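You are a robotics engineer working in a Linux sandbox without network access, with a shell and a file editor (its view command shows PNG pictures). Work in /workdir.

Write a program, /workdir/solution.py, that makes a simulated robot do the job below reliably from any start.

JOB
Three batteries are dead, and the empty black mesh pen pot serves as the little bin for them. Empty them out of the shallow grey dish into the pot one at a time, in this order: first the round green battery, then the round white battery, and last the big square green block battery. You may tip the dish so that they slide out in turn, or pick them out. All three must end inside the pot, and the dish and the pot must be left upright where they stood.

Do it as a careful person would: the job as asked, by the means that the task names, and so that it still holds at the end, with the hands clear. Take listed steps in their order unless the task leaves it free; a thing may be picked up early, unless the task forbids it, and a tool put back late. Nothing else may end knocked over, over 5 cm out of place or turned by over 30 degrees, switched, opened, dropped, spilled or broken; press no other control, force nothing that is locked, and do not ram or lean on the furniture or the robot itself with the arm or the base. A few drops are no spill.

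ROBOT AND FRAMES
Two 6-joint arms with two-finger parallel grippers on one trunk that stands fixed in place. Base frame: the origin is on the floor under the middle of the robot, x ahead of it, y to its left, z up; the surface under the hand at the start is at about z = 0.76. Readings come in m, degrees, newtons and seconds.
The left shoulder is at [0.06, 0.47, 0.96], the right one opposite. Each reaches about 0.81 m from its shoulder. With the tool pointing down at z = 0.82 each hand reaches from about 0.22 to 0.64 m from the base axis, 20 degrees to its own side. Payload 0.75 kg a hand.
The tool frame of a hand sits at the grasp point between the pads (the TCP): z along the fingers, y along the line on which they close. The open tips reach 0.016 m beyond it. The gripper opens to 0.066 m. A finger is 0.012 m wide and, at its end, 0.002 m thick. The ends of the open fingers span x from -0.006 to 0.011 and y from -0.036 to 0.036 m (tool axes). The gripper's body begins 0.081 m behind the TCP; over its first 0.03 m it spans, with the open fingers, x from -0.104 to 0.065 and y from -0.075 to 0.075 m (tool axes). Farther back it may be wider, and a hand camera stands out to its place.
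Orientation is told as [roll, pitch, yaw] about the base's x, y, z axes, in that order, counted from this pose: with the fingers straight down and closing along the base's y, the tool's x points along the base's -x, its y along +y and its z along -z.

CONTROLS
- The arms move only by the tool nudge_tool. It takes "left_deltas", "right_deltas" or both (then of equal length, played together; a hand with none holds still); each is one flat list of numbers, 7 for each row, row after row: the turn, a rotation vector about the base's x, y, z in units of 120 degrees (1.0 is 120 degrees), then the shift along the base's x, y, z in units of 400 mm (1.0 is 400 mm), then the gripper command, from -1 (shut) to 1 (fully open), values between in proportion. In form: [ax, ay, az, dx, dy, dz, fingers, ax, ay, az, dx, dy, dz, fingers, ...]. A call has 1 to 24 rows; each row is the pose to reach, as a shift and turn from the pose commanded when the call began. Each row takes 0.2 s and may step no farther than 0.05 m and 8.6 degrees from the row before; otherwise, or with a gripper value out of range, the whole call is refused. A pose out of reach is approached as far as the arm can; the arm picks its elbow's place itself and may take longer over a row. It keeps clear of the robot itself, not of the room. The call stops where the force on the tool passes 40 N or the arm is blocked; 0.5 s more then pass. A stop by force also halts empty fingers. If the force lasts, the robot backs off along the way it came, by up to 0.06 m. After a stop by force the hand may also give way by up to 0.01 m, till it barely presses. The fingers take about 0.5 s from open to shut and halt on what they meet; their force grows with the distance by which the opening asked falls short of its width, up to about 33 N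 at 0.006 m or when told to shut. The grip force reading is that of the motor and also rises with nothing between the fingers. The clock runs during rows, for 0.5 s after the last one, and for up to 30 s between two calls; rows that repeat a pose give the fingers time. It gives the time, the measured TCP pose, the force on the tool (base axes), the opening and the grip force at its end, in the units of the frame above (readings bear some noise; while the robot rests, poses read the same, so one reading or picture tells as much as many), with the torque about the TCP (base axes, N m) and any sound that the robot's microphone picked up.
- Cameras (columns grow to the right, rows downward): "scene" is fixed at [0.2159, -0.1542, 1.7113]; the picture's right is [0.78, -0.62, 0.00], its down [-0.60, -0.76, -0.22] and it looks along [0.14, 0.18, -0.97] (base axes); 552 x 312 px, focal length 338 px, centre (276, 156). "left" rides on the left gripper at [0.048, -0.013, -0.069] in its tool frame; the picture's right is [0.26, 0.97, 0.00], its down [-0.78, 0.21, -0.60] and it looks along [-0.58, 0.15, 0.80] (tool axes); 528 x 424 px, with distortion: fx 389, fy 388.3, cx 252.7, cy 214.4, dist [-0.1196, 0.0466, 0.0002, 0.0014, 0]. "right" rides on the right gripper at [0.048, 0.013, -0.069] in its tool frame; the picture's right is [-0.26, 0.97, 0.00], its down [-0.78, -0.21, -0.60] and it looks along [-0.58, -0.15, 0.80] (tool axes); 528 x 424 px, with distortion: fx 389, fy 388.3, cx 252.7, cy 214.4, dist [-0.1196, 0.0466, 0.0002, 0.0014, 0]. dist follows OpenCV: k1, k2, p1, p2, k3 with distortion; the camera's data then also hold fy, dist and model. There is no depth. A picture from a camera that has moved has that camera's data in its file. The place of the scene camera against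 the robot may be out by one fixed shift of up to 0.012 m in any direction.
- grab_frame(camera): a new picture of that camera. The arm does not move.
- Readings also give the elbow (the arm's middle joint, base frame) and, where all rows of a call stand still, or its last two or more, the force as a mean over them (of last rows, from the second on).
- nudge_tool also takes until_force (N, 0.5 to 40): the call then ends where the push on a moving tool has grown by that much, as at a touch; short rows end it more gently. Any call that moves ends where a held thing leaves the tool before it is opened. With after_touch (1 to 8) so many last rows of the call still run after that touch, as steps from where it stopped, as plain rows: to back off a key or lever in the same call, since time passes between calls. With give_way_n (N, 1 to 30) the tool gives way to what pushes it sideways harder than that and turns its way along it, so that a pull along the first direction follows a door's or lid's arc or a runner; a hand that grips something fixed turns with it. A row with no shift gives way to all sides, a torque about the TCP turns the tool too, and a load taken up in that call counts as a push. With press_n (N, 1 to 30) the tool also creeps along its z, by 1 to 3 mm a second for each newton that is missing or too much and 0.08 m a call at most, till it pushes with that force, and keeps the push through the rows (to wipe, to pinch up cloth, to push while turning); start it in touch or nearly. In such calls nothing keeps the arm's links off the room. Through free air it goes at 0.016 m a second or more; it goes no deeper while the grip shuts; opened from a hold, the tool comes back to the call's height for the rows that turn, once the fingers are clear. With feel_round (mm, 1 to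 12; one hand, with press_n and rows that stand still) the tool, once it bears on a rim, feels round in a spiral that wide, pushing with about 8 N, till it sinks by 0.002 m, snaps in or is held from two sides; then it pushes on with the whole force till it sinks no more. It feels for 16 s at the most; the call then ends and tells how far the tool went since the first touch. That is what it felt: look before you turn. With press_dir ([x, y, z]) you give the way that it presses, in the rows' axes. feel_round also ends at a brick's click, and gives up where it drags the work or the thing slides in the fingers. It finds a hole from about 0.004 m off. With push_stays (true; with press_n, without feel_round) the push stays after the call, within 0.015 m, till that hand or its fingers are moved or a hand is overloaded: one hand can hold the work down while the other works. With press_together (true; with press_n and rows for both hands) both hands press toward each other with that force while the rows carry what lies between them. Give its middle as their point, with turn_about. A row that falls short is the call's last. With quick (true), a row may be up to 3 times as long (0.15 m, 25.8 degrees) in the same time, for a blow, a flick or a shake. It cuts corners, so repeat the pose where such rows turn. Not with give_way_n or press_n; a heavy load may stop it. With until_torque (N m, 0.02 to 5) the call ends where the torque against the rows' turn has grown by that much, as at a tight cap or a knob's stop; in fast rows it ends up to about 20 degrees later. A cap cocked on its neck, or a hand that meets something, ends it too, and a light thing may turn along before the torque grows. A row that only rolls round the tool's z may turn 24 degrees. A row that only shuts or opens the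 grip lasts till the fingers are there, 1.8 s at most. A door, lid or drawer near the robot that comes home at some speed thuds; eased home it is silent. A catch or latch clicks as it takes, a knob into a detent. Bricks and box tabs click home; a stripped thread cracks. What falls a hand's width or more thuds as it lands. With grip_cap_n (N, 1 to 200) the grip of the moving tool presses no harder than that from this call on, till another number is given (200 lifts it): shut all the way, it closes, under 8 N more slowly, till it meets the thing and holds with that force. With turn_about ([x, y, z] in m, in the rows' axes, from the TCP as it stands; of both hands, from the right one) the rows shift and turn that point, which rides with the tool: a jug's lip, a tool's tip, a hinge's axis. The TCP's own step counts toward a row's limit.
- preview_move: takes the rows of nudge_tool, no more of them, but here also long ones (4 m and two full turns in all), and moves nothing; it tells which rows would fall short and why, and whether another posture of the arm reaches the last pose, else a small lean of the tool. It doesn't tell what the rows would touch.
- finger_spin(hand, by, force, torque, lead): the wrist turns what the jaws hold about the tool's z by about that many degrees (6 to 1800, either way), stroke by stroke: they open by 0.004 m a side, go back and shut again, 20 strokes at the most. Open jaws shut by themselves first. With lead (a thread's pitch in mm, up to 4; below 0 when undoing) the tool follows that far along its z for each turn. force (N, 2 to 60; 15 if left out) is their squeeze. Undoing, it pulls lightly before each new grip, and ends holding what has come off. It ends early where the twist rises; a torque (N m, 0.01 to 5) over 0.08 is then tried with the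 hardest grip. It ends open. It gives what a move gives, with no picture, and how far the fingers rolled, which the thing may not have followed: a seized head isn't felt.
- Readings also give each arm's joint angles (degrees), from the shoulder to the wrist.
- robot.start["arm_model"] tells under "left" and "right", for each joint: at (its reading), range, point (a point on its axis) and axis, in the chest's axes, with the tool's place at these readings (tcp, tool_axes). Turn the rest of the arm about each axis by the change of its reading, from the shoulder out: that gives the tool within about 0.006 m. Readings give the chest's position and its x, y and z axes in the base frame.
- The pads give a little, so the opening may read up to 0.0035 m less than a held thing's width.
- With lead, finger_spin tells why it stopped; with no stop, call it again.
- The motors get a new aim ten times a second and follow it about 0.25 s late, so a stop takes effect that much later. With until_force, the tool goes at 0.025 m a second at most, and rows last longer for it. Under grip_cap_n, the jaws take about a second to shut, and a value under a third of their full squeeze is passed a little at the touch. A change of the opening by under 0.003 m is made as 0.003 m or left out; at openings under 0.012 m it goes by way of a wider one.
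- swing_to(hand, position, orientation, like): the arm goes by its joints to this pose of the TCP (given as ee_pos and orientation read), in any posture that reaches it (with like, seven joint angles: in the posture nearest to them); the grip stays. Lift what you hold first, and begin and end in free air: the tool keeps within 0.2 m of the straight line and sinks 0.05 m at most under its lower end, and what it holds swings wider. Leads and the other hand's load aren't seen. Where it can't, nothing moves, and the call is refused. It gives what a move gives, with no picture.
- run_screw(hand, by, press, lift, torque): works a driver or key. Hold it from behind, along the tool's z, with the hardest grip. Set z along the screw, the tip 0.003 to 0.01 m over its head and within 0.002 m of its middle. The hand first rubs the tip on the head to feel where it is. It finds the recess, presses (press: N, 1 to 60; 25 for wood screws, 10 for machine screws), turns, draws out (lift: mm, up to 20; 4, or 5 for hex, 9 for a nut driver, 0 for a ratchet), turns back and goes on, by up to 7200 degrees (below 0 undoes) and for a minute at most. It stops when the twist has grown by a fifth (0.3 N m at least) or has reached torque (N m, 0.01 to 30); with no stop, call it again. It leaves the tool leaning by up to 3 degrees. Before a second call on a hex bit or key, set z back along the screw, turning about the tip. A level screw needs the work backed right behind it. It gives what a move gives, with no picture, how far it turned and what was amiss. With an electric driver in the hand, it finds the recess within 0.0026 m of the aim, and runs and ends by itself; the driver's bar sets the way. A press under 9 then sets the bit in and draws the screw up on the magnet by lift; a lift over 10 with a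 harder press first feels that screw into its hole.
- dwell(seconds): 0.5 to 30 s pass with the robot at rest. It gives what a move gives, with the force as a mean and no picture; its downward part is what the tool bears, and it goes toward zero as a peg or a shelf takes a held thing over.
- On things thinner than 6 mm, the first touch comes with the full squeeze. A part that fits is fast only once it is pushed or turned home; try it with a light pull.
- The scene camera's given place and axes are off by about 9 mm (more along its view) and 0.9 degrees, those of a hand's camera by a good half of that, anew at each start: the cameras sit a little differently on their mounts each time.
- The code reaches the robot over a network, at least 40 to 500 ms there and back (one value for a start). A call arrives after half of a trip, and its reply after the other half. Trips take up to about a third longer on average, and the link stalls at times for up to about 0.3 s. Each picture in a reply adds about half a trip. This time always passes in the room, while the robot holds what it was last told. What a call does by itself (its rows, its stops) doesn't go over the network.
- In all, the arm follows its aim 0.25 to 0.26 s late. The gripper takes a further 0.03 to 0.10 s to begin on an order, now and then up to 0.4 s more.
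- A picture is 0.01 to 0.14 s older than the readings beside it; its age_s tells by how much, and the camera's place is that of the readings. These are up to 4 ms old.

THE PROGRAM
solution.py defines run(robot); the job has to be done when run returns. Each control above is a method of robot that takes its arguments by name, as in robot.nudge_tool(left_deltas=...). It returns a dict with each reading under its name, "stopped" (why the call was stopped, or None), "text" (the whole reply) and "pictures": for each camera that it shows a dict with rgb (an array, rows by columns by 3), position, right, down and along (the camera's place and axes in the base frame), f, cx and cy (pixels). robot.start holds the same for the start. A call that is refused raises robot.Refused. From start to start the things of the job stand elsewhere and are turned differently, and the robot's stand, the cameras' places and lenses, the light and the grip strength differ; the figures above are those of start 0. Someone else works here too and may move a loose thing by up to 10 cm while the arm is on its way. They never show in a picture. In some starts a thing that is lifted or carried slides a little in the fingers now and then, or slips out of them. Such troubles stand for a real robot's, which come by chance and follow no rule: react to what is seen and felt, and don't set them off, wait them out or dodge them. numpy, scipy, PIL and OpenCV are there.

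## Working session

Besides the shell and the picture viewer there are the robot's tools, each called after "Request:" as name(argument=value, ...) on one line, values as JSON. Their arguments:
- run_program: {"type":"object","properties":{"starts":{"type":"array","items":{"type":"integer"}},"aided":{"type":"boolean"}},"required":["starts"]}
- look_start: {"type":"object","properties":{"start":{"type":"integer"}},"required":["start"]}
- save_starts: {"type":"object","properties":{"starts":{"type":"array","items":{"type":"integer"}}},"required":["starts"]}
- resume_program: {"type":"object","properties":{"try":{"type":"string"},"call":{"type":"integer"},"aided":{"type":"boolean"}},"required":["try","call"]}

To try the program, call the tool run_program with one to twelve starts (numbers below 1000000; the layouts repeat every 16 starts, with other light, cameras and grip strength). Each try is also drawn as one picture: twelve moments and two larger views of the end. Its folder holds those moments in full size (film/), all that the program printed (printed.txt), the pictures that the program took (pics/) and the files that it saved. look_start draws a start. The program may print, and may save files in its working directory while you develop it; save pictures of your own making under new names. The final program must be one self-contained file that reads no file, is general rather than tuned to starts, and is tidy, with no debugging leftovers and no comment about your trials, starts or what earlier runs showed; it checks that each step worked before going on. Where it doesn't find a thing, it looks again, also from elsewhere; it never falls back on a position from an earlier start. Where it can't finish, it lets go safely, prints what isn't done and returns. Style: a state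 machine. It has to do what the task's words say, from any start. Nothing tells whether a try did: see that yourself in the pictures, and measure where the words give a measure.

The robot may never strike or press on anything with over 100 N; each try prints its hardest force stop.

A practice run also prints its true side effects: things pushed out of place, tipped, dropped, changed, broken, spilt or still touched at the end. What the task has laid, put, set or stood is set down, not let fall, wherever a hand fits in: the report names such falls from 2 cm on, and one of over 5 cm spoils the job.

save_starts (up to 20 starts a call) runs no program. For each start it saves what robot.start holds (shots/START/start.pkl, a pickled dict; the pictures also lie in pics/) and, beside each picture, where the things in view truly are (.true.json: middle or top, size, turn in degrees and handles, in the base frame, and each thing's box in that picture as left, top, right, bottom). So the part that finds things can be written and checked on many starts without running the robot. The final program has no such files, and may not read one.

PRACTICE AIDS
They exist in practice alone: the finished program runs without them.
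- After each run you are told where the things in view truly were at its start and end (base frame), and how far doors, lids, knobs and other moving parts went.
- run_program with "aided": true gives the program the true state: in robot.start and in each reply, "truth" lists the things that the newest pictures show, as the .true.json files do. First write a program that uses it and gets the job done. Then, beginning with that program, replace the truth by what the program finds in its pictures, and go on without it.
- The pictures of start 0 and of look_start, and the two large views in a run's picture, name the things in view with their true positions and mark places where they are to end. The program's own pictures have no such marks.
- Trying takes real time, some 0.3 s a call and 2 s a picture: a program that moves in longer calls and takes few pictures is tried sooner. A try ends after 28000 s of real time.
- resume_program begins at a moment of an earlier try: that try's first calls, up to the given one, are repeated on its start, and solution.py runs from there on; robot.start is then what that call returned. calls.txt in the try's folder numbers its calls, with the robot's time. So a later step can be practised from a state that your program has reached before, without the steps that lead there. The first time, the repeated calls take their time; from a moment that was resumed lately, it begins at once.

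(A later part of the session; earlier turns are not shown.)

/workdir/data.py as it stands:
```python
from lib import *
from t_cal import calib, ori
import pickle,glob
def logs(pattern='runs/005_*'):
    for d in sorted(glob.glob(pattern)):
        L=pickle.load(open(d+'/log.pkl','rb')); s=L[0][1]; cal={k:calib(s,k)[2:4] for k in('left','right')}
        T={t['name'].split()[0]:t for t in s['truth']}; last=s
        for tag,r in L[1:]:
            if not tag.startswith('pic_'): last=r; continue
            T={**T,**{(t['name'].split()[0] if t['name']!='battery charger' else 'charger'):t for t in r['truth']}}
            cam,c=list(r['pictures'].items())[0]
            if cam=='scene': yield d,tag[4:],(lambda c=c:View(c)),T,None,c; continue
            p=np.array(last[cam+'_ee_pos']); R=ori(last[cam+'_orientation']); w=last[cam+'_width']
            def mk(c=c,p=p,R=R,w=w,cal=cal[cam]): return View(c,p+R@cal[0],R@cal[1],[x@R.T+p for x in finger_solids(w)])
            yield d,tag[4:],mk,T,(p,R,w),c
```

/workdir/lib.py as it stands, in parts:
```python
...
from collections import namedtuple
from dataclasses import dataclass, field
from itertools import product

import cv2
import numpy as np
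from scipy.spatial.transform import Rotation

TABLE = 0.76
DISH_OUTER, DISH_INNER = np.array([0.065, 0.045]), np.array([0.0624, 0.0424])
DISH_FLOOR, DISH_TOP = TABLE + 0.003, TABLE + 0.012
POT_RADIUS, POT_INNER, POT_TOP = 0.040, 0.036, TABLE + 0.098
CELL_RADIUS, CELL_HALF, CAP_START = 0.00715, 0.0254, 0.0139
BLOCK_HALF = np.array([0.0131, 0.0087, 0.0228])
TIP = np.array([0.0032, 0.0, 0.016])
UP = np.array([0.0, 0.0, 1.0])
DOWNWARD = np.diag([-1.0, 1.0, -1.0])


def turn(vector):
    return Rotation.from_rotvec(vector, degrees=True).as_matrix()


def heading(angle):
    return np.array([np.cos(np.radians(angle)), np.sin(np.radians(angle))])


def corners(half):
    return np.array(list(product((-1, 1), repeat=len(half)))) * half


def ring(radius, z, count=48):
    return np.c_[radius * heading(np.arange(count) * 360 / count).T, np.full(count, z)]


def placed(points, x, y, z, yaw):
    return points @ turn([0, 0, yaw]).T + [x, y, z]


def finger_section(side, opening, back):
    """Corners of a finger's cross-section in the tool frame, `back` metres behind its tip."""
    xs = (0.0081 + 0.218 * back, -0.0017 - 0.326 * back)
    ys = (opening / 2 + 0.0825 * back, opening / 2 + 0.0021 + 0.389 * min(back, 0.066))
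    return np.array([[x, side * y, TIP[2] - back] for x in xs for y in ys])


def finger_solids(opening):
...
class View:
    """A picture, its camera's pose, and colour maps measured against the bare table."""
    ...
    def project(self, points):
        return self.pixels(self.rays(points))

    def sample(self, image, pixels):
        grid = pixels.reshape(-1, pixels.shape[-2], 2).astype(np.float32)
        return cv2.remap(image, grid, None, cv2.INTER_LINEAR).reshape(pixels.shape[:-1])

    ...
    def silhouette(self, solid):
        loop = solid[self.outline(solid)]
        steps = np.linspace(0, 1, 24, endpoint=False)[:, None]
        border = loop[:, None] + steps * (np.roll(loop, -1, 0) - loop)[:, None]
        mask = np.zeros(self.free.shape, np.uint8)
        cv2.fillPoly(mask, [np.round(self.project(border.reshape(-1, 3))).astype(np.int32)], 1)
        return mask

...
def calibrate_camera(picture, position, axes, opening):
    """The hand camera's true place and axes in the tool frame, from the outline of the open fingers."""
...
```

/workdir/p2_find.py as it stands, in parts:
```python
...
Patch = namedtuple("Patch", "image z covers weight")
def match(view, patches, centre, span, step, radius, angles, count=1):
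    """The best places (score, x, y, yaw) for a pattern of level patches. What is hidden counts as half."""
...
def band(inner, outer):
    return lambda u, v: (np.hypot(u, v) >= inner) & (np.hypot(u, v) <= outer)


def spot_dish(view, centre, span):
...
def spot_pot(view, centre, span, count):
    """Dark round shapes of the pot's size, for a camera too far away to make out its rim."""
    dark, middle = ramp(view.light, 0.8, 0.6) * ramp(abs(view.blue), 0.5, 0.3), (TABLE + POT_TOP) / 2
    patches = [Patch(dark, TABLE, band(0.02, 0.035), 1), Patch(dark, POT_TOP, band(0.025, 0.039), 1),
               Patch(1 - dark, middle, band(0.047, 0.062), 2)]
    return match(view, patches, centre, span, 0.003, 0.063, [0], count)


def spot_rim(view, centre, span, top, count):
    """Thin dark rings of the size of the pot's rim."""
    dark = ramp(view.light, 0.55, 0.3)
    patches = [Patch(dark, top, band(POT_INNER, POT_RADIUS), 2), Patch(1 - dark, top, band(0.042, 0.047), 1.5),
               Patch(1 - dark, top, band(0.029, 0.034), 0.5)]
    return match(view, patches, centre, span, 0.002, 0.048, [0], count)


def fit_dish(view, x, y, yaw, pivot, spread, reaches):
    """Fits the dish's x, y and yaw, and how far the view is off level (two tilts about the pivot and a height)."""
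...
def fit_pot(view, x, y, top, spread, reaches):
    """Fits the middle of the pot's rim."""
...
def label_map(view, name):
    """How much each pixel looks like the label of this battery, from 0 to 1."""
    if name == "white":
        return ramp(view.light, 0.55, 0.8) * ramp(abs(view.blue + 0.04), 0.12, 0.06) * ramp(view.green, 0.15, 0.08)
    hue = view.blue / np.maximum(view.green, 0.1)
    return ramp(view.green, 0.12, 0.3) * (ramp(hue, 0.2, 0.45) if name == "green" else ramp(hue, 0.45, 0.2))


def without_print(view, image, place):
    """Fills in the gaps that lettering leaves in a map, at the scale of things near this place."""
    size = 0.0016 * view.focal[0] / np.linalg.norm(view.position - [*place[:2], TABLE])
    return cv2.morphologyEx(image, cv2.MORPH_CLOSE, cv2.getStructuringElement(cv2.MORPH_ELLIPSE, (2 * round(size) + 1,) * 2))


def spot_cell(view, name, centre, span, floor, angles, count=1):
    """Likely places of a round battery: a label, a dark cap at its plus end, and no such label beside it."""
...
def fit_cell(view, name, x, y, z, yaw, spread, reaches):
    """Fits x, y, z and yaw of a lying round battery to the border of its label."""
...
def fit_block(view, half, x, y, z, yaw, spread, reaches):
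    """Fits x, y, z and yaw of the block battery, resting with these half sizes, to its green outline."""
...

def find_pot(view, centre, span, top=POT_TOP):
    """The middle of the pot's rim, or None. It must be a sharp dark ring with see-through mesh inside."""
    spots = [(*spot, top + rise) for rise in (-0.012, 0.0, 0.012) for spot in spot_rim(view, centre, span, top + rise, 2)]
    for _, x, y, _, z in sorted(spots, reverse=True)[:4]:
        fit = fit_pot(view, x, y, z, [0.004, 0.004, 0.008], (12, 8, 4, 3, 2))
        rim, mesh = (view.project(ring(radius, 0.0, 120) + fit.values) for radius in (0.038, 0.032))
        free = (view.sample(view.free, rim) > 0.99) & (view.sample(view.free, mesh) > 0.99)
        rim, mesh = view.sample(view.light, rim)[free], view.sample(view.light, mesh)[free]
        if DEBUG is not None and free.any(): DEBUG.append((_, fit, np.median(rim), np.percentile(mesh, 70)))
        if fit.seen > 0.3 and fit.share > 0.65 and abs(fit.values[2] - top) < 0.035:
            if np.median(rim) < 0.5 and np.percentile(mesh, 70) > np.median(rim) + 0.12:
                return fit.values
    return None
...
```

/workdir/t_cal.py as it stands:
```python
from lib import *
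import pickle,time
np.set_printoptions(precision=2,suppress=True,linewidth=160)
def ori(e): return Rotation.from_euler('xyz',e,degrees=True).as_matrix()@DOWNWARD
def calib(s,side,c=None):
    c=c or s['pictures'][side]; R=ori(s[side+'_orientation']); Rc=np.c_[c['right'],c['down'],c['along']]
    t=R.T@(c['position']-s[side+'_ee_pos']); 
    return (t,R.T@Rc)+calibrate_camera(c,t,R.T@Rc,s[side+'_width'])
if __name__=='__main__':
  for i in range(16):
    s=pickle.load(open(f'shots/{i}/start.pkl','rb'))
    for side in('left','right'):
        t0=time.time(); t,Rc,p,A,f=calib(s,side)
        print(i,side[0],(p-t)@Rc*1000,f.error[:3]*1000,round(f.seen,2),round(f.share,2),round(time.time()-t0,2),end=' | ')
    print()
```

```bash
cd /workdir && df -h . | tail -1 && python3 - <<'E'
s=open('p1_vision.py').read()
s=s.replace('''from dataclasses import dataclass, field
from itertools import product
''','''from enum import Enum, auto
from itertools import product
''').replace('''from scipy.spatial.transform import Rotation
''','''from scipy.spatial import ConvexHull
from scipy.spatial.transform import Rotation
''').replace('''def corners(half):''','''def wrapped(angle):
    return (angle + 180) % 360 - 180


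def apart(a, b):
    return np.hypot(a[0] - b[0], a[1] - b[1])


def corners(half):''')
open('p1_vision.py','w').write(s)

s=open('p2_find.py').read()
s=s[:s.index('\n\ndef find_pot')]
s+='''

def spot_block(view, centre, span, floor, rests, angles):
    """Likely ways (score, half sizes, x, y, yaw) in which the block battery rests, the best first."""
    label, z = without_print(view, label_map(view, "block"), centre), floor + 0.015
    score, x, y, _ = match(view, [Patch(label, z, band(0, 0.012), 1)], centre, span, 0.002, 0.03, [0])[0]
    spots = []
    for half, yaw in product(rests, angles) if score > 0 else ():
        rays = placed(corners(half), x, y, floor + half[2], yaw) - view.position
        shadow = view.position[:2] + rays[:, :2] * (z - view.position[2]) / rays[:, 2:] - [x, y]
        sides = ConvexHull(shadow).equations

        def outside(u, v):
            return np.max(np.dstack([u, v, np.ones_like(u)]) @ sides.T, axis=2)

        patches = [Patch(label, z, lambda u, v: outside(u, v) <= 0, 1),
                   Patch(label, z, lambda u, v: abs(outside(u, v) + 0.002) <= 0.0015, 1),
                   Patch(1 - label, z, lambda u, v: abs(outside(u, v) - 0.002) <= 0.0015, 2)]
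        score, *place, _ = match(view, patches, (x, y), 0.018, 0.0012, 0.042, [0])[0]
        spots.append((score, half, *place, yaw))
    return sorted(spots, key=lambda spot: -spot[0])


class Battery(namedtuple("Battery", "name half place")):
    """A battery at rest: its half sizes along its own axes, and the x, y, z and yaw of its middle."""

    @property
    def hull(self):
        if self.name == "block":
            return corners(self.half)
        return np.vstack([ring(CELL_RADIUS, end, 12)[:, ::-1] for end in (-CELL_HALF, CELL_HALF)])


def find_battery(view, name, centre, span, floor, doubt, like=None):
    """The battery of this name near the centre, or None. `doubt` is the uncertainty of the floor's height.

    With `like`, only a battery that rests and is turned much like that one is looked for.
    """
    spread, reaches, fits = [0.004, 0.004, doubt, 6], (8, 5, 3, 2, 2), []
    angles = like.place[3] + np.array([-8, 0, 8]) if like else np.arange(0, 180 if name == "block" else 360, 10)
    if name == "block":
        for score, half, x, y, yaw in spot_block(view, centre, span, floor, [like.half] if like else BLOCK_RESTS, angles)[:4]:
            fits.append((score, half, fit_block(view, half, x, y, floor + half[2], yaw, spread, reaches)))
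    else:
        for score, x, y, yaw in spot_cell(view, name, centre, span, floor, angles, 2):
            fit = fit_cell(view, name, x, y, floor + CELL_RADIUS, yaw, spread, reaches)
            fits.append((score, np.array([CELL_HALF, CELL_RADIUS, CELL_RADIUS]), fit))
    TRACE.append((name, fits))
    fits = [(score + fit.share, half, fit) for score, half, fit in fits if score > 0.25 and fit.seen > 0.4 and fit.share > 0.5]
    if not fits:
        return None
    _, half, fit = max(fits, key=lambda entry: entry[0])
    return Battery(name, half, fit.values)


def find_dish(view, centre, span, pivot):
    """The values of fit_dish for the dish near the centre, or None."""
    score, x, y, yaw = spot_dish(view, centre, span)
    fit = fit_dish(view, x, y, yaw, pivot, [0.006, 0.006, 4, 3, 3, 0.006], (12, 8, 4, 3, 2))
    TRACE.append(("dish", [(score, None, fit)]))
    return fit.values if score > 0.25 and fit.seen > 0.5 and fit.share > 0.6 else None


def find_pot(view, centre, span):
    """The middle of the pot's rim, or None. It must be a sharp dark ring with see-through mesh inside."""
    tops = centre[2] + np.array([-0.012, 0.0, 0.012])
    spots = [(*spot, top) for top in tops for spot in spot_rim(view, centre, span, top, 2)]
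    for score, x, y, _, top in sorted(spots, reverse=True)[:4]:
        fit = fit_pot(view, x, y, top, [0.004, 0.004, 0.008], (12, 8, 4, 3, 2))
        TRACE.append(("pot", [(score, None, fit)]))
        if fit.seen > 0.25 and fit.share > 0.7 and abs(fit.values[2] - POT_TOP) < 0.04:
            loops = view.project(np.stack([ring(radius, 0.0, 120) for radius in (0.038, 0.032)]) + fit.values)
            rim, mesh = view.sample(view.light, loops)[:, (view.sample(view.free, loops) > 0.99).all(0)]
            if len(rim) and np.median(rim) < min(0.55, np.percentile(mesh, 70) - 0.12):
                return fit.values
    return None


def area_in_pot(view, name, pot):
    """How many square metres of this battery's label show against the pot's floor."""
    floor = pot - (POT_TOP - TABLE - 0.005) * UP
    inside = view.silhouette(ring(POT_INNER, 0.0) + pot) & view.silhouette(ring(POT_INNER - 0.003, 0.0) + floor)
    label = cv2.morphologyEx(without_print(view, label_map(view, name), pot), cv2.MORPH_OPEN, np.ones((5, 5), np.uint8))
    area = np.sum(label * inside * view.free) * np.sum((view.position - floor) ** 2) / view.focal.prod()
    TRACE.append(("area", area))
    return area
TRACE = []
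'''
open('p2_find.py','w').write(s)
s=open('p1_vision.py').read()
s=s.replace('''TIP = np''','''BLOCK_RESTS = [BLOCK_HALF[order] for order in ([0, 1, 2], [2, 0, 1], [2, 1, 0])]
TIP = np''')
open('p1_vision.py','w').write(s)
E
cat > p3_arm.py <<'E'


class Interrupted(Exception):
    """A step did not go as planned."""


def tool_axes(pose):
    return turn([pose[4], -pose[3], 0]) @ turn([0, 0, pose[5]]) @ DOWNWARD


def raised(pose, height):
    return pose + [0, 0, height, 0, 0, 0]


def drawn_back(pose, distance):
    return pose - np.r_[distance * tool_axes(pose)[:, 2], 0, 0, 0]


class Arm:
    """One arm and its camera. A pose is x, y, z, the fingers' lean towards x and towards y, and the yaw."""

    def __init__(self, robot, side):
        self.robot, self.side, self.reading = robot, side, robot.start
        self.shoulder = np.add(robot.start["chest position"], robot.start["arm_model"][side]["point"][1])
        self.home = np.r_[self.shoulder + [0.18, -0.12 * self.shoulder[1], 0.12], 0, 0, 0]
        self.bias = np.zeros(6)  # the pose as read, less the pose as the camera sees it
        self.aim, self.opening = self.pose, FULL_OPENING
        self.load = None  # corners of the held battery in the tool frame
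        picture, axes = robot.start["pictures"][side], tool_axes(self.aim)
        self.mount = self.camera = ((picture["position"] - self.aim[:3]) @ axes, axes.T @ View(picture).axes)
        self.camera_quality = 0.0
        self.calibrate(picture)

    @property
    def width(self):
        return self.reading[self.side + "_width"]

    @property
    def pose(self):
        axes = Rotation.from_euler("xyz", self.reading[self.side + "_orientation"], degrees=True).as_matrix()
        return self.pose_of(np.array(self.reading[self.side + "_ee_pos"]), axes @ DOWNWARD) - self.bias

    def azimuth(self, point):
        return np.degrees(np.arctan2(point[1] - self.shoulder[1], point[0] - self.shoulder[0]))

    def pose_of(self, position, axes):
        """The pose with these tool axes, its yaw counted the way the wrist can roll."""
        fingers = axes[:, 2]
        lean = fingers[:2] * np.degrees(np.arccos(np.clip(-fingers[2], -1, 1))) / max(np.hypot(*fingers[:2]), 1e-9)
        closing = turn([-lean[1], lean[0], 0]) @ axes[:, 1]
        azimuth = self.azimuth(position - WRIST * fingers)
        return np.r_[position, lean, azimuth + wrapped(np.degrees(np.arctan2(-closing[0], closing[1])) - azimuth)]

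    def stretch(self, pose):
        return np.linalg.norm(drawn_back(pose, WRIST)[:3] - self.shoulder)

    def within_reach(self, pose):
        wrist = drawn_back(pose, WRIST)[:3] - self.shoulder
        most = np.sqrt(max(FULL_REACH ** 2 - wrist[2] ** 2, 0.0))
        return pose - np.r_[wrist[:2] * max(1 - most / np.hypot(*wrist[:2]), 0.0), 0, 0, 0, 0]

    def leaning_out(self, point, lean, flipped):
        """A pose at the point with the fingers leaning away from the shoulder; flipped, the camera is on top."""
        azimuth = self.azimuth(point)
        roll = np.copysign(FLIP, self.aim[5] - self.azimuth(self.aim))
        return np.r_[point, lean * heading(azimuth), azimuth + roll if flipped else 0.0]

    def facing(self, point, sight):
        """The pose, leaning no more than reach demands, that has the point where the sight wants it."""
        for lean in range(sight.least_lean, sight.most_lean + 1):
            pose = self.leaning_out(point, lean, sight.flipped)
            pose[:3] -= tool_axes(pose) @ sight.point
            if self.stretch(pose) < EASY_REACH:
                break
        return raised(pose, max(LOWEST_LOOK - pose[2], 0.0))

    def move(self, poses, opening=None, step=0.035, rest=1):
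        """Goes through the poses in straight lines. Raises Interrupted if stopped or if the load is gone."""
        self.opening = self.opening if opening is None else opening
        path = [self.aim]
        for pose in poses:
            goal = self.within_reach(pose + self.bias)
            gap = goal - path[-1]
            count = int(max(np.linalg.norm(gap[:3]) / step, np.linalg.norm(gap[3:]) / 8)) + 1
            path.extend(np.linspace(path[-1], goal, count + 1)[1:])
        path = [self.within_reach(pose) for pose in path[1:] + path[-1:] * rest]
        for first in range(0, len(path), 24):
            rows = []
            for pose in path[first:first + 24]:
                spin = Rotation.from_matrix(tool_axes(pose) @ tool_axes(self.aim).T).as_rotvec(degrees=True)
                rows += [*spin / 120, *(pose - self.aim)[:3] / 0.4, 2 * self.opening / FULL_OPENING - 1]
            self.reading = self.robot.nudge_tool(**{self.side + "_deltas": [float(value) for value in rows]})
            cut_short = self.reading["stopped"] or "out of reach" in self.reading["text"]
            self.aim = self.pose + self.bias if cut_short else pose
            if self.load is not None and self.width < CELL_RADIUS:
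                self.load = None
                raise Interrupted("the battery slipped out of the fingers")
            if self.reading["stopped"]:
                raise Interrupted(self.reading["stopped"])
            if cut_short:
                return

    def descend(self, pose):
        """Comes down to the pose itself. Friction keeps the hand's lag steady as long as it goes on sinking."""
        self.move([self.aim - self.bias + pose - self.pose], step=0.015)

    def unloaded(self, share):
        """The present aim, with this share of the slack taken up that the joints have when they turn to rise."""
        outward = heading(self.azimuth(self.aim))
        return self.aim - self.bias + share * np.r_[0.006 * outward, 0.024, 2.5 * outward, 0]

    def way_up(self):
        """Poses that draw the fingers out along their length and then up into free air."""
        if self.pose[2] > LOWEST_LOOK - 0.015:
            return []
        out = drawn_back(self.unloaded(1.0), 0.05)
        return [self.unloaded(1.0), out, raised(out, max(CLEAR_HEIGHT - out[2], 0.0))]

    def travel(self, pose, opening=None):
        """Goes to the pose by way of free air; the fingers change their opening only up there."""
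        way = self.way_up()
        if way and opening is not None:
            self.move(way, rest=0)
            way = []
        far = apart(pose, self.aim) > 0.06
        self.move(way + [raised(pose, max(CLEAR_HEIGHT - pose[2], 0.0))] * int(far) + [pose], opening)

    def calibrate(self, picture):
        if self.camera_quality < 0.8 and self.width > FULL_OPENING - 0.002:
            position, axes, fit = calibrate_camera(picture, *self.mount, self.width)
            if fit.seen * fit.share > max(self.camera_quality, 0.4):
                self.camera, self.camera_quality = (position, axes), fit.seen * fit.share

    def look(self):
        picture = self.robot.grab_frame(camera=self.side)["pictures"][self.side]
        self.calibrate(picture)
        position, axes = self.pose[:3], tool_axes(self.pose)
        solids = finger_solids(self.width) + ([] if self.load is None else [self.load])
        return View(picture, position + axes @ self.camera[0], axes @ self.camera[1],
                    [solid @ axes.T + position for solid in solids])

    def level(self, view, tilt, height):
        """Corrects the view and the arm's readings for a table that was seen tilted and too high."""
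        pose = self.pose
        view.level(pose[:3], tilt, height)
        self.bias = self.bias + pose - self.pose_of(pose[:3] - height * UP, turn([*tilt, 0]).T @ tool_axes(pose))
E
cat > p4_plan.py <<'E'


Grasp = namedtuple("Grasp", "cost position axes width opening depth")
BULK = np.vstack([corners(np.array([0.0845, 0.075, 0.0])) + [-0.0195, 0.0, -0.081],
                  corners(np.array([0.015, 0.028, 0.0])) + [0.048, 0.0, -0.056]])


def hand_clearance(points, opening):
    """How far points in the tool frame are from the fingers (with the gap between them), camera and body."""
    x, y, back = points[..., 0], abs(points[..., 1]), TIP[2] - points[..., 2]
    flare = np.maximum(back, 0)
    fingers = [0.96 * np.maximum(x - 0.0081 - 0.218 * flare, -0.0017 - 0.326 * flare - x),
               0.93 * (y - opening / 2 - 0.0021 - 0.389 * flare), -back]
    camera = [abs(x - 0.045) - 0.023, y - 0.03, 0.068 - back]
    body = [abs(x + 0.0195) - 0.09, y - 0.08, 0.09 - back]
    gaps = np.array([fingers, camera, body])
    return np.min(np.linalg.norm(np.maximum(gaps, 0), axis=1) + np.minimum(gaps.max(1), 0), axis=0)


def along_edges(loop, spacing=0.004):
    return np.vstack([np.linspace(a, b, int(np.linalg.norm(b - a) / spacing) + 1, endpoint=False)
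                      for a, b in zip(loop, np.roll(loop, -1, 0))])


def obstacles(dish, pot, batteries):
    """Balls (x, y, z, radius) that cover what the hand must not touch."""
    wall = np.c_[corners((DISH_INNER + DISH_OUTER) / 2)[[0, 1, 3, 2]], np.full(4, DISH_TOP - 0.001)]
    parts = [(placed(along_edges(wall), *dish[:2], 0.0, dish[2]), 0.0013)]
    parts += [(ring(POT_RADIUS, z, 32) + [*pot[:2], 0], 0.008) for z in np.linspace(TABLE + 0.015, POT_TOP, 5)]
    for battery in batteries:
        if battery.name == "block":
            top = corners(battery.half)[[1, 3, 7, 5]]
            parts += [(placed(along_edges(top) * [1, 1, level], *battery.place), 0.0005) for level in (0.0, 1.0)]
        else:
            parts.append((placed(np.outer(np.linspace(-0.02, 0.02, 9), [1, 0, 0]), *battery.place), CELL_RADIUS))
    return np.vstack([np.c_[points, np.full(len(points), radius)] for points, radius in parts])


def grasp_pose(arm, grasp, battery):
    return arm.pose_of(placed(grasp.position, *battery.place), turn([0, 0, battery.place[3]]) @ grasp.axes)


def plan_grasp(arm, battery, balls):
    """The grasp, in the battery's own frame, with the least risk of touching anything or of a poor hold."""
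    is_round = battery.name != "block"
    balls = balls[np.linalg.norm(balls[:, :3] - battery.place[:3], axis=1) < 0.2]
    points = (balls[:, :3] - battery.place[:3]) @ turn([0, 0, battery.place[3]])
    stances = []
    for yaw, pitch, roll in product((0, 90, 180, 270), range(-35, 36, 7), range(-20, 21, 5)):
        ends = yaw % 180 == 90
        if roll == 0 or (is_round and not ends):
            swing = abs(wrapped(yaw + battery.place[3] - arm.aim[5]))
            cost = 0.1 * (pitch / 35) ** 2 + 0.1 * (roll / 20) ** 2 + 0.05 * swing / 180
            stances.append((cost + 0.3 * (ends and battery.half[0] > 0.02), yaw, pitch, roll))
    best = None
    for base, yaw, pitch, roll in sorted(stances):
        if best and base > best.cost:
            break
        length, width = battery.half[[1, 0]] if yaw % 180 else battery.half[:2]
        rolled = turn([0, 0, yaw]) @ turn([roll, 0, 0])
        axes = rolled @ turn([0, pitch, 0]) @ DOWNWARD
        pose = arm.pose_of(battery.place[:3] - axes @ TIP, turn([0, 0, battery.place[3]]) @ axes)
        if (max(arm.stretch(pose), arm.stretch(drawn_back(pose, 0.07))) > EASY_REACH
                or abs(pose[5] - arm.azimuth(pose)) > 150 or (BULK @ tool_axes(pose)[2]).min() + pose[2] < TABLE + 0.025):
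            continue
        for slack, side, slide in product((0.0025, 0.004, 0.007, 0.011), (0, -0.7, 0.7, -1.5, 1.5), (0, -0.25, 0.25, -0.5, 0.5)):
            opening = min(2 * (width + slack), FULL_OPENING)
            tips = np.vstack([finger_section(finger, opening, 0.0) for finger in (-1, 1)]) - TIP
            middle = rolled @ [slide * length, side * min(slack, 0.004), 0]
            room = (middle + tips @ axes.T)[:, 2].min() + battery.half[2] - (0.0012 if is_round else 0.003)
            sink = min(room / rolled[2, 2], 0.025 - battery.half[2])
            bite = sink + 0.005 * abs(np.sin(np.radians(pitch))) if is_round else 0.01
            cost = (base + 0.2 * slide ** 2 + np.exp(1.5 - bite / 0.001)
                    + 0.6 * np.exp(max(abs(side) * min(slack, 0.004) + width - opening / 2, -0.02) / 0.0018))
            if best and cost > best.cost:
                continue
            position = middle - sink * rolled[:, 2] - axes @ TIP
            clearance = np.min(hand_clearance((points - position) @ axes, opening) - balls[:, 3], initial=0.1)
            cost += np.exp(-clearance / 0.002)
            if not best or cost < best.cost:
                best = Grasp(cost, position, axes, 2 * width, opening, (battery.half[2] + sink) / -axes[2, 2])
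    return best


def plan_release(arm, pot, opening):
    """The lowest pose with the held battery in the pot's mouth and the opened fingers clear of the rim, or None."""
    rim = ring(POT_RADIUS - 0.002, 0.0, 72) + pot
    for lean in range(25, 58, 2):
        upright = arm.leaning_out(pot, lean, True)
        axes = tool_axes(upright)
        load = arm.load @ axes.T
        for height, short in product(np.arange(-0.03, 0.026, 0.002), (0.0, 0.004)):
            shift = np.r_[-short * heading(arm.azimuth(pot)), height] - load.mean(0)
            pose = upright + np.r_[shift, 0, 0, 0]
            if (arm.stretch(raised(pose, 0.03)) < FULL_REACH - 0.01
                    and hand_clearance((rim - pose[:3]) @ axes, opening).min() > 0.011):
                return pose
    return None
E
cat > p5_job.py <<'E'


class State(Enum):
    PREPARE = auto()
    FIND_POT = auto()
    FIND_DISH = auto()
    FIND_BATTERY = auto()
    APPROACH = auto()
    GRASP = auto()
    CARRY = auto()
    RELEASE = auto()
    CHECK = auto()
    RECOVER = auto()
    GIVE_UP = auto()
    FINISH = auto()
    END = auto()


def table_places(near):
    """Places that together cover the table within reach, the nearest first."""
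    return sorted(product((0.32, 0.44, 0.56), np.arange(-0.36, 0.37, 0.12)), key=lambda place: apart(place, near))


class Job:
    """The state machine. Each state is the method of its name and returns the state that follows."""

    def __init__(self, robot):
        self.robot = robot
        self.arms = [Arm(robot, side) for side in ("left", "right")]
        self.arm = self.arms[0]
        self.todo = list(NAMES)
        self.dish = self.pot = self.battery = self.plan = None
        self.seen = {}
        self.places = []
        self.setbacks = 0
        self.trouble = None

    def run(self):
        state = State.PREPARE
        while state is not State.END:
            try:
                state = getattr(self, state.name.lower())()
            except (Interrupted, self.robot.Refused) as error:
                self.trouble = str(error)
                state = State.RECOVER

    def scene(self):
        return View(self.robot.grab_frame(camera="scene")["pictures"]["scene"])

    def take_arm_for(self, place):
        """Changes to the nearer arm if the place is too far for the one in use and that one is empty."""
        nearest = min(self.arms, key=lambda arm: apart(arm.shoulder, place))
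        if nearest is not self.arm and self.arm.load is None and apart(self.arm.shoulder, place) > 0.68:
            self.arm.travel(self.arm.home, FULL_OPENING)
            self.arm = nearest

    def look_at(self, point, sight):
        self.arm.bias = np.zeros(6)
        self.arm.travel(self.arm.facing(np.array(point), sight), FULL_OPENING if self.arm.load is None else None)
        return self.arm.look()

    def see_pot(self, place, sight):
        point = np.r_[place[:2], POT_TOP]
        view = self.look_at(point, sight)
        pot = find_pot(view, point, 0.14)
        self.pot = self.pot if pot is None else pot
        return None if pot is None else view

    def survey(self, place):
        """Looks at a place on the table and notes the dish and the batteries there. Tells if the dish showed."""
        self.take_arm_for(place)
        view = self.look_at([*place[:2], DISH_FLOOR], SURVEY)
        dish = find_dish(view, place, 0.12, self.arm.pose[:3])
        if dish is not None:
            self.arm.level(view, dish[3:5], dish[5])
            self.dish = dish[:3]
        floor, doubt = (TABLE, 0.008) if dish is None else (DISH_FLOOR, 0.0015)
        found = [find_battery(view, name, place, 0.12, floor, doubt) for name in self.todo]
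        self.seen = {battery.name: battery for battery in found if battery}
        return dish is not None

    def prepare(self):
        for arm in self.arms:
            arm.travel(arm.home, FULL_OPENING)
        self.dish = np.array(spot_dish(self.scene(), MIDDLE, 0.3)[1:])
        self.take_arm_for(self.dish)
        return State.FIND_POT

    def find_pot(self):
        holding = self.arm.load is not None
        hints = [spot[1:3] for spot in spot_pot(self.scene(), MIDDLE, 0.25, 3) if spot[0] > 0.5]
        known = [] if self.pot is None else [self.pot]
        for place in known + hints + table_places(MIDDLE if self.pot is None else self.pot):
            if apart(place, self.arm.shoulder) > 0.82:
                self.take_arm_for(place)
            if self.see_pot(place, POT_FROM_AFAR if holding else POT_FROM_ABOVE):
                return State.CARRY if holding else State.FIND_DISH
        self.trouble = "the pot was not found"
        return State.GIVE_UP

    def find_dish(self):
        near = np.mean([self.dish[:2]] + [self.seen[name].place[:2] for name in self.todo if name in self.seen], axis=0)
        for place in [near if apart(near, self.dish) < 0.04 else self.dish] + table_places(self.dish):
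            if self.survey(place):
                self.places = self.places + [self.dish[:2]] + table_places(self.dish)
                return State.FIND_BATTERY
        self.trouble = "the dish was not found"
        return State.GIVE_UP

    def find_battery(self):
        name = self.todo[0]
        while name not in self.seen and self.places:
            self.survey(self.places.pop(0))
        if name not in self.seen:
            self.trouble = f"the {NAMES[name]} was not found"
            return State.GIVE_UP
        self.places, self.battery = [], self.seen[name]
        others = [battery for battery in self.seen.values() if battery is not self.battery]
        self.plan = plan_grasp(self.arm, self.battery, obstacles(self.dish, self.pot, others))
        if not self.plan:
            raise Interrupted(f"the {NAMES[name]} is out of reach")
        return State.APPROACH

    def approach(self):
        arm, plan = self.arm, self.plan
        pose = grasp_pose(arm, plan, self.battery)
        arm.travel(drawn_back(pose, plan.depth + 0.11), plan.opening)
        arm.move([drawn_back(pose, plan.depth + 0.055)], step=0.02)
        for span, back in ((0.025, plan.depth + 0.022), (0.008, plan.depth + 0.003), (0.006, 0.0)):
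            name, half, place = self.battery
            battery = find_battery(arm.look(), name, place, span, place[2] - half[2], 0.004, self.battery)
            if not battery:
                raise Interrupted(f"the {NAMES[name]} is no longer where it was")
            self.battery, pose = battery, grasp_pose(arm, plan, battery)
            arm.descend(drawn_back(pose, back))
        if arm.pose[2] > pose[2] + 0.0012:
            arm.descend(np.r_[arm.pose[:2], pose[2], arm.pose[3:]])
        if arm.pose[2] > pose[2] + 0.004:
            raise Interrupted("the fingers did not get down beside the battery")
        return State.GRASP

    def grasp(self):
        arm, battery = self.arm, self.battery
        load = (placed(battery.hull, *battery.place) - arm.pose[:3]) @ tool_axes(arm.pose)
        arm.move([arm.unloaded(0.3)], 0.0, rest=3)
        if abs(arm.width + 0.0012 - self.plan.width) > 0.003:
            arm.move([arm.unloaded(0.0)], self.plan.opening, rest=2)
            raise Interrupted("the fingers did not close on the battery")
        arm.load = load - [0, load[:, 1].mean(), 0]
        return State.CARRY

    def carry(self):
        arm = self.arm
        if not self.see_pot(self.pot, POT_AHEAD):
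            return State.FIND_POT
        for height, go in ((0.035, lambda pose: arm.move([pose], step=0.02)), (0.0, arm.descend)):
            pose = plan_release(arm, self.pot, arm.width + RELEASE_GAP)
            if pose is None:
                self.trouble = "the pot is out of reach"
                return State.GIVE_UP
            go(raised(pose, height))
            pot = find_pot(arm.look(), self.pot, 0.012)
            if pot is None:
                raise Interrupted("the pot is no longer where it was")
            self.pot = pot
        middle = arm.pose[:3] + tool_axes(arm.pose) @ arm.load.mean(0)
        if apart(middle, self.pot) > 0.013 or middle[2] > self.pot[2] + 0.04:
            raise Interrupted("the battery did not get into the pot's mouth")
        return State.RELEASE

    def release(self):
        arm = self.arm
        arm.load = None
        arm.move([arm.unloaded(0.0)], arm.width + RELEASE_GAP, rest=3)
        return State.CHECK

    def check(self):
        name = self.todo[0]
        for shift in ((0, 0), (-0.04, 0.04), (0.04, 0.04)):
            view = self.see_pot(self.pot[:2] + shift, POT_FROM_ABOVE)
            if view and area_in_pot(view, name, self.pot) > 6e-5:
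                print(f"The {NAMES[name]} is in the pot.")
                self.todo.pop(0)
                self.setbacks = 0
                return State.FIND_DISH if self.todo else State.FINISH
        self.places = table_places(self.pot)
        return State.FIND_DISH

    def recover(self):
        print(f"Setback: {self.trouble}.")
        self.setbacks += 1
        if self.setbacks > 10:
            return State.GIVE_UP
        if self.pot is None:
            return State.PREPARE
        if self.arm.load is not None:
            return State.CARRY
        self.places = [self.arm.pose[:2]]
        return State.CHECK if apart(self.arm.pose, self.pot) < 0.08 and self.arm.pose[2] > POT_TOP - 0.03 else State.FIND_DISH

    def give_up(self):
        arm = self.arm
        print(f"Not done, because {self.trouble}: " + ", ".join(NAMES[name] for name in self.todo) + ".")
        try:
            if arm.load is not None:
                pose = grasp_pose(arm, self.plan, self.battery)
                arm.travel(drawn_back(pose, 0.1))
                arm.move([pose], step=0.015)
                arm.load = None
                arm.move([pose], self.plan.opening, rest=3)
        except (Interrupted, self.robot.Refused) as error:
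            print(f"The battery could not be put back: {error}.")
        return State.FINISH

    def finish(self):
        try:
            self.arm.travel(self.arm.home)
        except (Interrupted, self.robot.Refused) as error:
            print(f"The arm could not be parked: {error}.")
        return State.END


def run(robot):
    Job(robot).run()
E
python3 - <<'E'
s=open('/workdir/p1_vision.py').read()
s=s.replace('''DOWNWARD = np.diag([-1.0, 1.0, -1.0])
''','''DOWNWARD = np.diag([-1.0, 1.0, -1.0])
NAMES = {"green": "round green battery", "white": "round white battery", "block": "green block battery"}
MIDDLE = (0.48, 0.0)
FULL_OPENING, RELEASE_GAP = 0.066, 0.011
WRIST, EASY_REACH, FULL_REACH, FLIP = 0.2, 0.578, 0.6, 165
LOWEST_LOOK, CLEAR_HEIGHT = TABLE + 0.15, TABLE + 0.18
Sight = namedtuple("Sight", "point flipped least_lean most_lean")
SURVEY = Sight((-0.05, 0.0, 0.15), False, 0, 20)
POT_FROM_ABOVE = Sight((-0.115, 0.0, 0.094), True, 42, 52)
POT_FROM_AFAR = Sight((-0.05, 0.0, 0.19), True, 25, 52)
POT_AHEAD = Sight((-0.015, 0.0, 0.1), True, 25, 52)
''')
open('/workdir/p1_vision.py','w').write(s)
E
cat > dev.py <<'E'


# ---- development wrapper -------------------------------------------------
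import pickle
LOG = []
_run = run


def _wrap(cls, name, after):
    inner = getattr(cls, name)

    def outer(self, *args, **kwargs):
        result, error = None, None
        try:
            result = inner(self, *args, **kwargs)
            return result
        except Exception as caught:
            error = repr(caught)
            raise
        finally:
            after(self, args, result, error)
    setattr(cls, name, outer)


class Spy:
    def __init__(self, robot):
        self.robot, self.start, self.Refused, self.count = robot, robot.start, robot.Refused, 0
        self.truth = robot.start.get("truth")

    def nudge_tool(self, **kwargs):
        self.count += 1
        return self.robot.nudge_tool(**kwargs)

    def grab_frame(self, camera):
        self.count += 1
        reply = self.robot.grab_frame(camera=camera)
        picture = dict(reply["pictures"][camera])
        picture["rgb"] = cv2.imencode(".png", picture["rgb"])[1]
        LOG.append(("picture", dict(camera=camera, picture=picture, truth=reply.get("truth"), call=self.count, trace=len(TRACE))))
        return reply


def _looked(arm, args, view, error):
    LOG[-1][1].update(pose=arm.pose, bias=arm.bias.copy(), width=arm.width, load=arm.load, cam=arm.camera, quality=arm.camera_quality)


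def _moved(arm, args, result, error):
    reading = {k: v for k, v in arm.reading.items() if k not in ("pictures", "truth", "arm_model")}
    LOG.append(("move", dict(side=arm.side, goal=args[0][-1], aim=arm.aim - arm.bias, pose=arm.pose, width=arm.width, reading=reading, error=error, call=arm.robot.count)))


def _descended(arm, args, result, error):
    LOG[-1][1].update(wanted=args[0])


def _state(name):
    def after(job, args, result, error):
        LOG.append(("state", dict(name=name, next=result and result.name, error=error, todo=list(job.todo), dish=job.dish, pot=job.pot, call=job.robot.count,
                                  battery=job.battery and tuple(job.battery), plan=job.plan and tuple(job.plan), seen={k: tuple(v) for k, v in job.seen.items()}, side=job.arm.side)))
    return after


_wrap(Arm, "look", _looked)
_wrap(Arm, "move", _moved)
_wrap(Arm, "descend", _descended)
for _s in State:
    if _s is not State.END:
        _wrap(Job, _s.name.lower(), _state(_s.name))


def run(robot):
    try:
        _run(Spy(robot))
    finally:
        trace = [(n, t if np.isscalar(t) else [(s, h, tuple(f)) for s, h, f in t]) for n, t in TRACE]
        pickle.dump(dict(log=LOG, trace=trace, truth=robot.start.get("truth")), open("log.pkl", "wb"))
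E
cat > build.sh <<'E'
cat p1_vision.py p2_find.py p3_arm.py p4_plan.py p5_job.py > lib.py
cat lib.py dev.py $1 > solution.py
E
sh build.sh; cat > t_plan.py <<'E'
from data import *
import json,time
np.set_printoptions(precision=3,suppress=True,linewidth=160)
class R: pass
for i in range(16):
    r=R(); r.start=pickle.load(open(f'shots/{i}/start.pkl','rb')); arm=Arm(r,'left'); arm.aim=np.array([.4,.1,.91,0,0,0])
    T={}
    for f in glob.glob(f'shots/{i}/pics/*.true.json'):
        for t in json.load(open(f))['things']: T[t['name']]=t
    D=T['battery dish']; dish=np.r_[D['centre'][:2],D['yaw']]; pot=np.r_[T['pen pot']['centre'][:2],POT_TOP]
    B=[Battery(n,np.array([CELL_HALF,CELL_RADIUS,CELL_RADIUS]),np.r_[T[n+' rechargeable battery']['centre'],180]) for n in('green','white')]
    b=T['block battery']; B.append(Battery('block',BLOCK_HALF,np.r_[b['centre'][:2],DISH_FLOOR+BLOCK_HALF[2],b['yaw']]))
    for k,b in enumerate(B):
        t0=time.time(); balls=obstacles(dish,pot,B[k+1:]); g=plan_grasp(arm,b,balls); dt=time.time()-t0; p=grasp_pose(arm,g,b)
        cl=(hand_clearance((balls[:,:3]-p[:3])@tool_axes(p),g.opening)-balls[:,3]).min()
        arm.load=(placed(b.hull,*b.place)-p[:3])@tool_axes(p); c=arm.load.mean(0); t0=time.time(); q=plan_release(arm,pot,g.width+0.01)
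        if k==1 or i in(2,11): print(i,b.name,'cost %.2f open %.0f clear %.1f t %.1f'%(g.cost,g.opening*1e3,cl*1e3,dt),'o',p[3:].round(),'c',((c-TIP)*1e3).round(1),'| release',None if q is None else (round(q[2],3),round(np.hypot(*q[3:5])),round((q[:3]+tool_axes(q)@c)[2],3)),round(time.time()-t0,1))
E
python3 t_plan.py 2>&1 | sed 's/np.float64//g'
```

```text
/dev/vda        252G  1.8G   80G   3% /
0 white cost 0.19 open 28 clear 6.1 t 0.3 o [28. -0. -0.] c [-12.9   0.    2.7] | release ((0.871), 37, (0.85)) 0.0
1 white cost 0.02 open 36 clear 10.0 t 0.0 o [0. 0. 0.] c [-0.   0.  -5.9] | release ((0.866), 25, (0.858)) 0.0
2 green cost 0.13 open 28 clear 5.7 t 0.1 o [0. 0. 0.] c [-0.   2.8 -5.9] | release ((0.864), 25, (0.856)) 0.0
2 white cost 0.04 open 28 clear 9.3 t 0.0 o [ 7. -0. -0.] c [-0.7 -0.  -5.3] | release ((0.867), 25, (0.858)) 0.0
2 block cost 0.14 open 48 clear 8.4 t 0.0 o [ -5. -35. -99.] c [-1.3 -0.  -1.8] | release ((0.872), 25, (0.86)) 0.0
3 white cost 0.07 open 28 clear 7.7 t 0.1 o [14. -0. -0.] c [-7.3  0.  -3.1] | release ((0.867), 29, (0.854)) 0.0
4 white cost 0.08 open 36 clear 9.4 t 0.1 o [21. -0. -0.] c [-7.4 -2.8 -1.6] | release ((0.866), 25, (0.852)) 0.0
5 white cost 0.08 open 36 clear 8.7 t 0.1 o [21. -0. -0.] c [-7.4 -2.8 -1.6] | release ((0.866), 25, (0.852)) 0.0
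6 white cost 0.05 open 36 clear 9.5 t 0.1 o [14. -0. -0.] c [-7.3  0.  -3.1] | release ((0.865), 27, (0.852)) 0.0
7 white cost 0.19 open 28 clear 6.1 t 0.3 o [28. -0. -0.] c [-12.9   0.    2.7] | release ((0.874), 45, (0.854)) 0.0
8 white cost 0.04 open 36 clear 9.1 t 0.1 o [-14.   0.  -0.] c [ 1.2 -2.8 -4.6] | release ((0.872), 27, (0.864)) 0.0
9 white cost 0.19 open 28 clear 6.1 t 0.2 o [28. -0. -0.] c [-12.9  -0.    2.7] | release ((0.863), 25, (0.842)) 0.0
10 white cost 0.04 open 36 clear 9.8 t 0.0 o [-7.  0. -0.] c [ 7.  -0.  -4.5] | release ((0.874), 33, (0.87)) 0.0
11 green cost 0.23 open 22 clear 4.2 t 0.3 o [ 0.  5. -0.] c [-0.   0.  -4.8] | release ((0.873), 39, (0.866)) 0.0
11 white cost 0.02 open 36 clear 10.3 t 0.0 o [ 7. -0. -0.] c [-0.7 -0.  -5.3] | release ((0.873), 39, (0.866)) 0.0
11 block cost 0.01 open 48 clear 10.8 t 0.0 o [ 7. -0. -2.] c [-0.3  0.  -2.2] | release ((0.875), 39, (0.866)) 0.0
12 white cost 0.04 open 36 clear 11.2 t 0.0 o [14. -0.  0.] c [-7.3  0.  -3.1] | release ((0.863), 25, (0.85)) 0.0
13 white cost 0.03 open 36 clear 11.0 t 0.0 o [14. -0. -0.] c [-1.2  0.  -4.6] | release ((0.869), 27, (0.86)) 0.0
14 white cost 0.09 open 36 clear 10.2 t 0.1 o [28. -0. -0.] c [-7.3  0.  -0.2] | release ((0.871), 37, (0.856)) 0.0
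15 white cost 0.04 open 36 clear 12.1 t 0.0 o [14. -0. -0.] c [-7.3  0.  -3.1] | release ((0.867), 31, (0.854)) 0.0
```

Request:
run_program(starts=[112,114,123], aided=true)

```text
start 112: the program ran to its end; ended at 115 s after 70 calls; force stops 0; side effects: none; picture: runs/007_start112/film.png
truly, at the start (base frame, m): green rechargeable battery middle [0.469, 0.19, 0.77], turned -90.0 degrees; pen pot middle [0.386, -0.158, 0.809], turned -106.0 degrees; white rechargeable battery middle [0.469, 0.153, 0.77], turned -90.0 degrees; block battery middle [0.47, 0.112, 0.787], turned -90.0 degrees; battery dish middle [0.47, 0.15, 0.766], turned -90.0 degrees; marker pen middle [0.565, -0.05, 0.769], turned -82.0 degrees; usb stick middle [0.57, 0.11, 0.764], turned -70.0 degrees
truly, at the end (base frame, m): green rechargeable battery middle [0.402, -0.167, 0.771], turned 147.0 degrees; pen pot middle [0.386, -0.156, 0.809], turned -105.0 degrees; white rechargeable battery middle [0.375, -0.173, 0.779], turned -102.0 degrees; block battery middle [0.387, -0.145, 0.786], turned -14.0 degrees; mug middle [0.58, -0.43, 0.807], turned -120.0 degrees
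truly, parts that move: racing game case lid turns from 0 (shut) to 115 (open) degrees: 115 at the start, 115 to 115 on the way, 115 at the end; puzzle game case lid turns from 0 (shut) to 115 (open) degrees: 108 at the start, 108 to 108 on the way, 108 at the end; microphone talk button slides from 0 (shut) to 1 (open) mm: -0 at the start, -0 to -0 on the way, -0 at the end
The round green battery is in the pot.
The round white battery is in the pot.
The green block battery is in the pot.

start 114: the program ran to its end; ended at 123 s after 91 calls; force stops 0; side effects: none; picture: runs/007_start114/film.png
truly, at the start (base frame, m): green rechargeable battery middle [0.469, 0.09, 0.77], turned -90.0 degrees; pen pot middle [0.357, -0.097, 0.809], turned 138.0 degrees; white rechargeable battery middle [0.469, 0.053, 0.77], turned -90.0 degrees; block battery middle [0.488, -0.001, 0.787], turned 171.0 degrees; battery dish middle [0.47, 0.05, 0.766], turned -90.0 degrees; usb stick middle [0.57, 0.01, 0.764], turned -70.0 degrees; racing game disc middle [0.61, 0.235, 0.764], turned -113.0 degrees; racing game case middle [0.614, 0.235, 0.764], turned -93.0 degrees; marker pen middle [0.565, -0.15, 0.769], turned -82.0 degrees; racing game case lid middle [0.709, 0.23, 0.83], turned to 115.0 degrees (shut 0.0, open 115.0)
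truly, at the end (base frame, m): green rechargeable battery middle [0.342, -0.088, 0.771], turned -31.0 degrees; pen pot middle [0.357, -0.098, 0.809], turned 137.0 degrees; white rechargeable battery middle [0.375, -0.107, 0.771], turned -28.0 degrees; block battery middle [0.365, -0.1, 0.785], turned 63.0 degrees
truly, parts that move: racing game case lid turns from 0 (shut) to 115 (open) degrees: 115 at the start, 115 to 115 on the way, 115 at the end; puzzle game case lid turns from 0 (shut) to 115 (open) degrees: 108 at the start, 108 to 108 on the way, 108 at the end; microphone talk button slides from 0 (shut) to 1 (open) mm: -0 at the start, -0 to -0 on the way, -0 at the end
The round green battery is in the pot.
The round white battery is in the pot.
Setback: the green block battery is no longer where it was.
Setback: the green block battery is no longer where it was.
Setback: the green block battery is no longer where it was.
Setback: the battery slipped out of the fingers.
The green block battery is in the pot.

start 123: the program ran to its end; ended at 130 s after 91 calls; force stops 0; side effects: none; picture: runs/007_start123/film.png
truly, at the start (base frame, m): green rechargeable battery middle [0.419, 0.142, 0.77], turned -90.0 degrees; pen pot middle [0.339, -0.191, 0.809], turned 86.0 degrees; white rechargeable battery middle [0.419, 0.105, 0.77], turned -90.0 degrees; block battery middle [0.451, 0.052, 0.787], turned 88.0 degrees; battery dish middle [0.42, 0.099, 0.766], turned -90.0 degrees; usb stick middle [0.52, 0.06, 0.764], turned -70.0 degrees; marker pen middle [0.515, -0.1, 0.769], turned -82.0 degrees; racing game disc middle [0.56, 0.285, 0.764], turned -113.0 degrees; racing game case middle [0.564, 0.285, 0.764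], turned -93.0 degrees; racing game case lid middle [0.659, 0.28, 0.83], turned to 115.0 degrees (shut 0.0, open 115.0)
truly, at the end (base frame, m): green rechargeable battery middle [0.327, -0.175, 0.771], turned -50.0 degrees; pen pot middle [0.34, -0.19, 0.809], turned 86.0 degrees; white rechargeable battery middle [0.359, -0.195, 0.771], turned -17.0 degrees; block battery middle [0.329, -0.197, 0.786], turned -51.0 degrees; mug middle [0.53, -0.48, 0.807], turned -120.0 degrees; puzzle game disc middle [0.552, 0.432, 0.764], turned -84.0 degrees
truly, parts that move: racing game case lid turns from 0 (shut) to 115 (open) degrees: 115 at the start, 115 to 115 on the way, 115 at the end; puzzle game case lid turns from 0 (shut) to 115 (open) degrees: 108 at the start, 108 to 108 on the way, 108 at the end
Setback: the fingers did not get down beside the battery.
Setback: the pot is no longer where it was.
The round green battery is in the pot.
The round white battery is in the pot.
The green block battery is in the pot.
```

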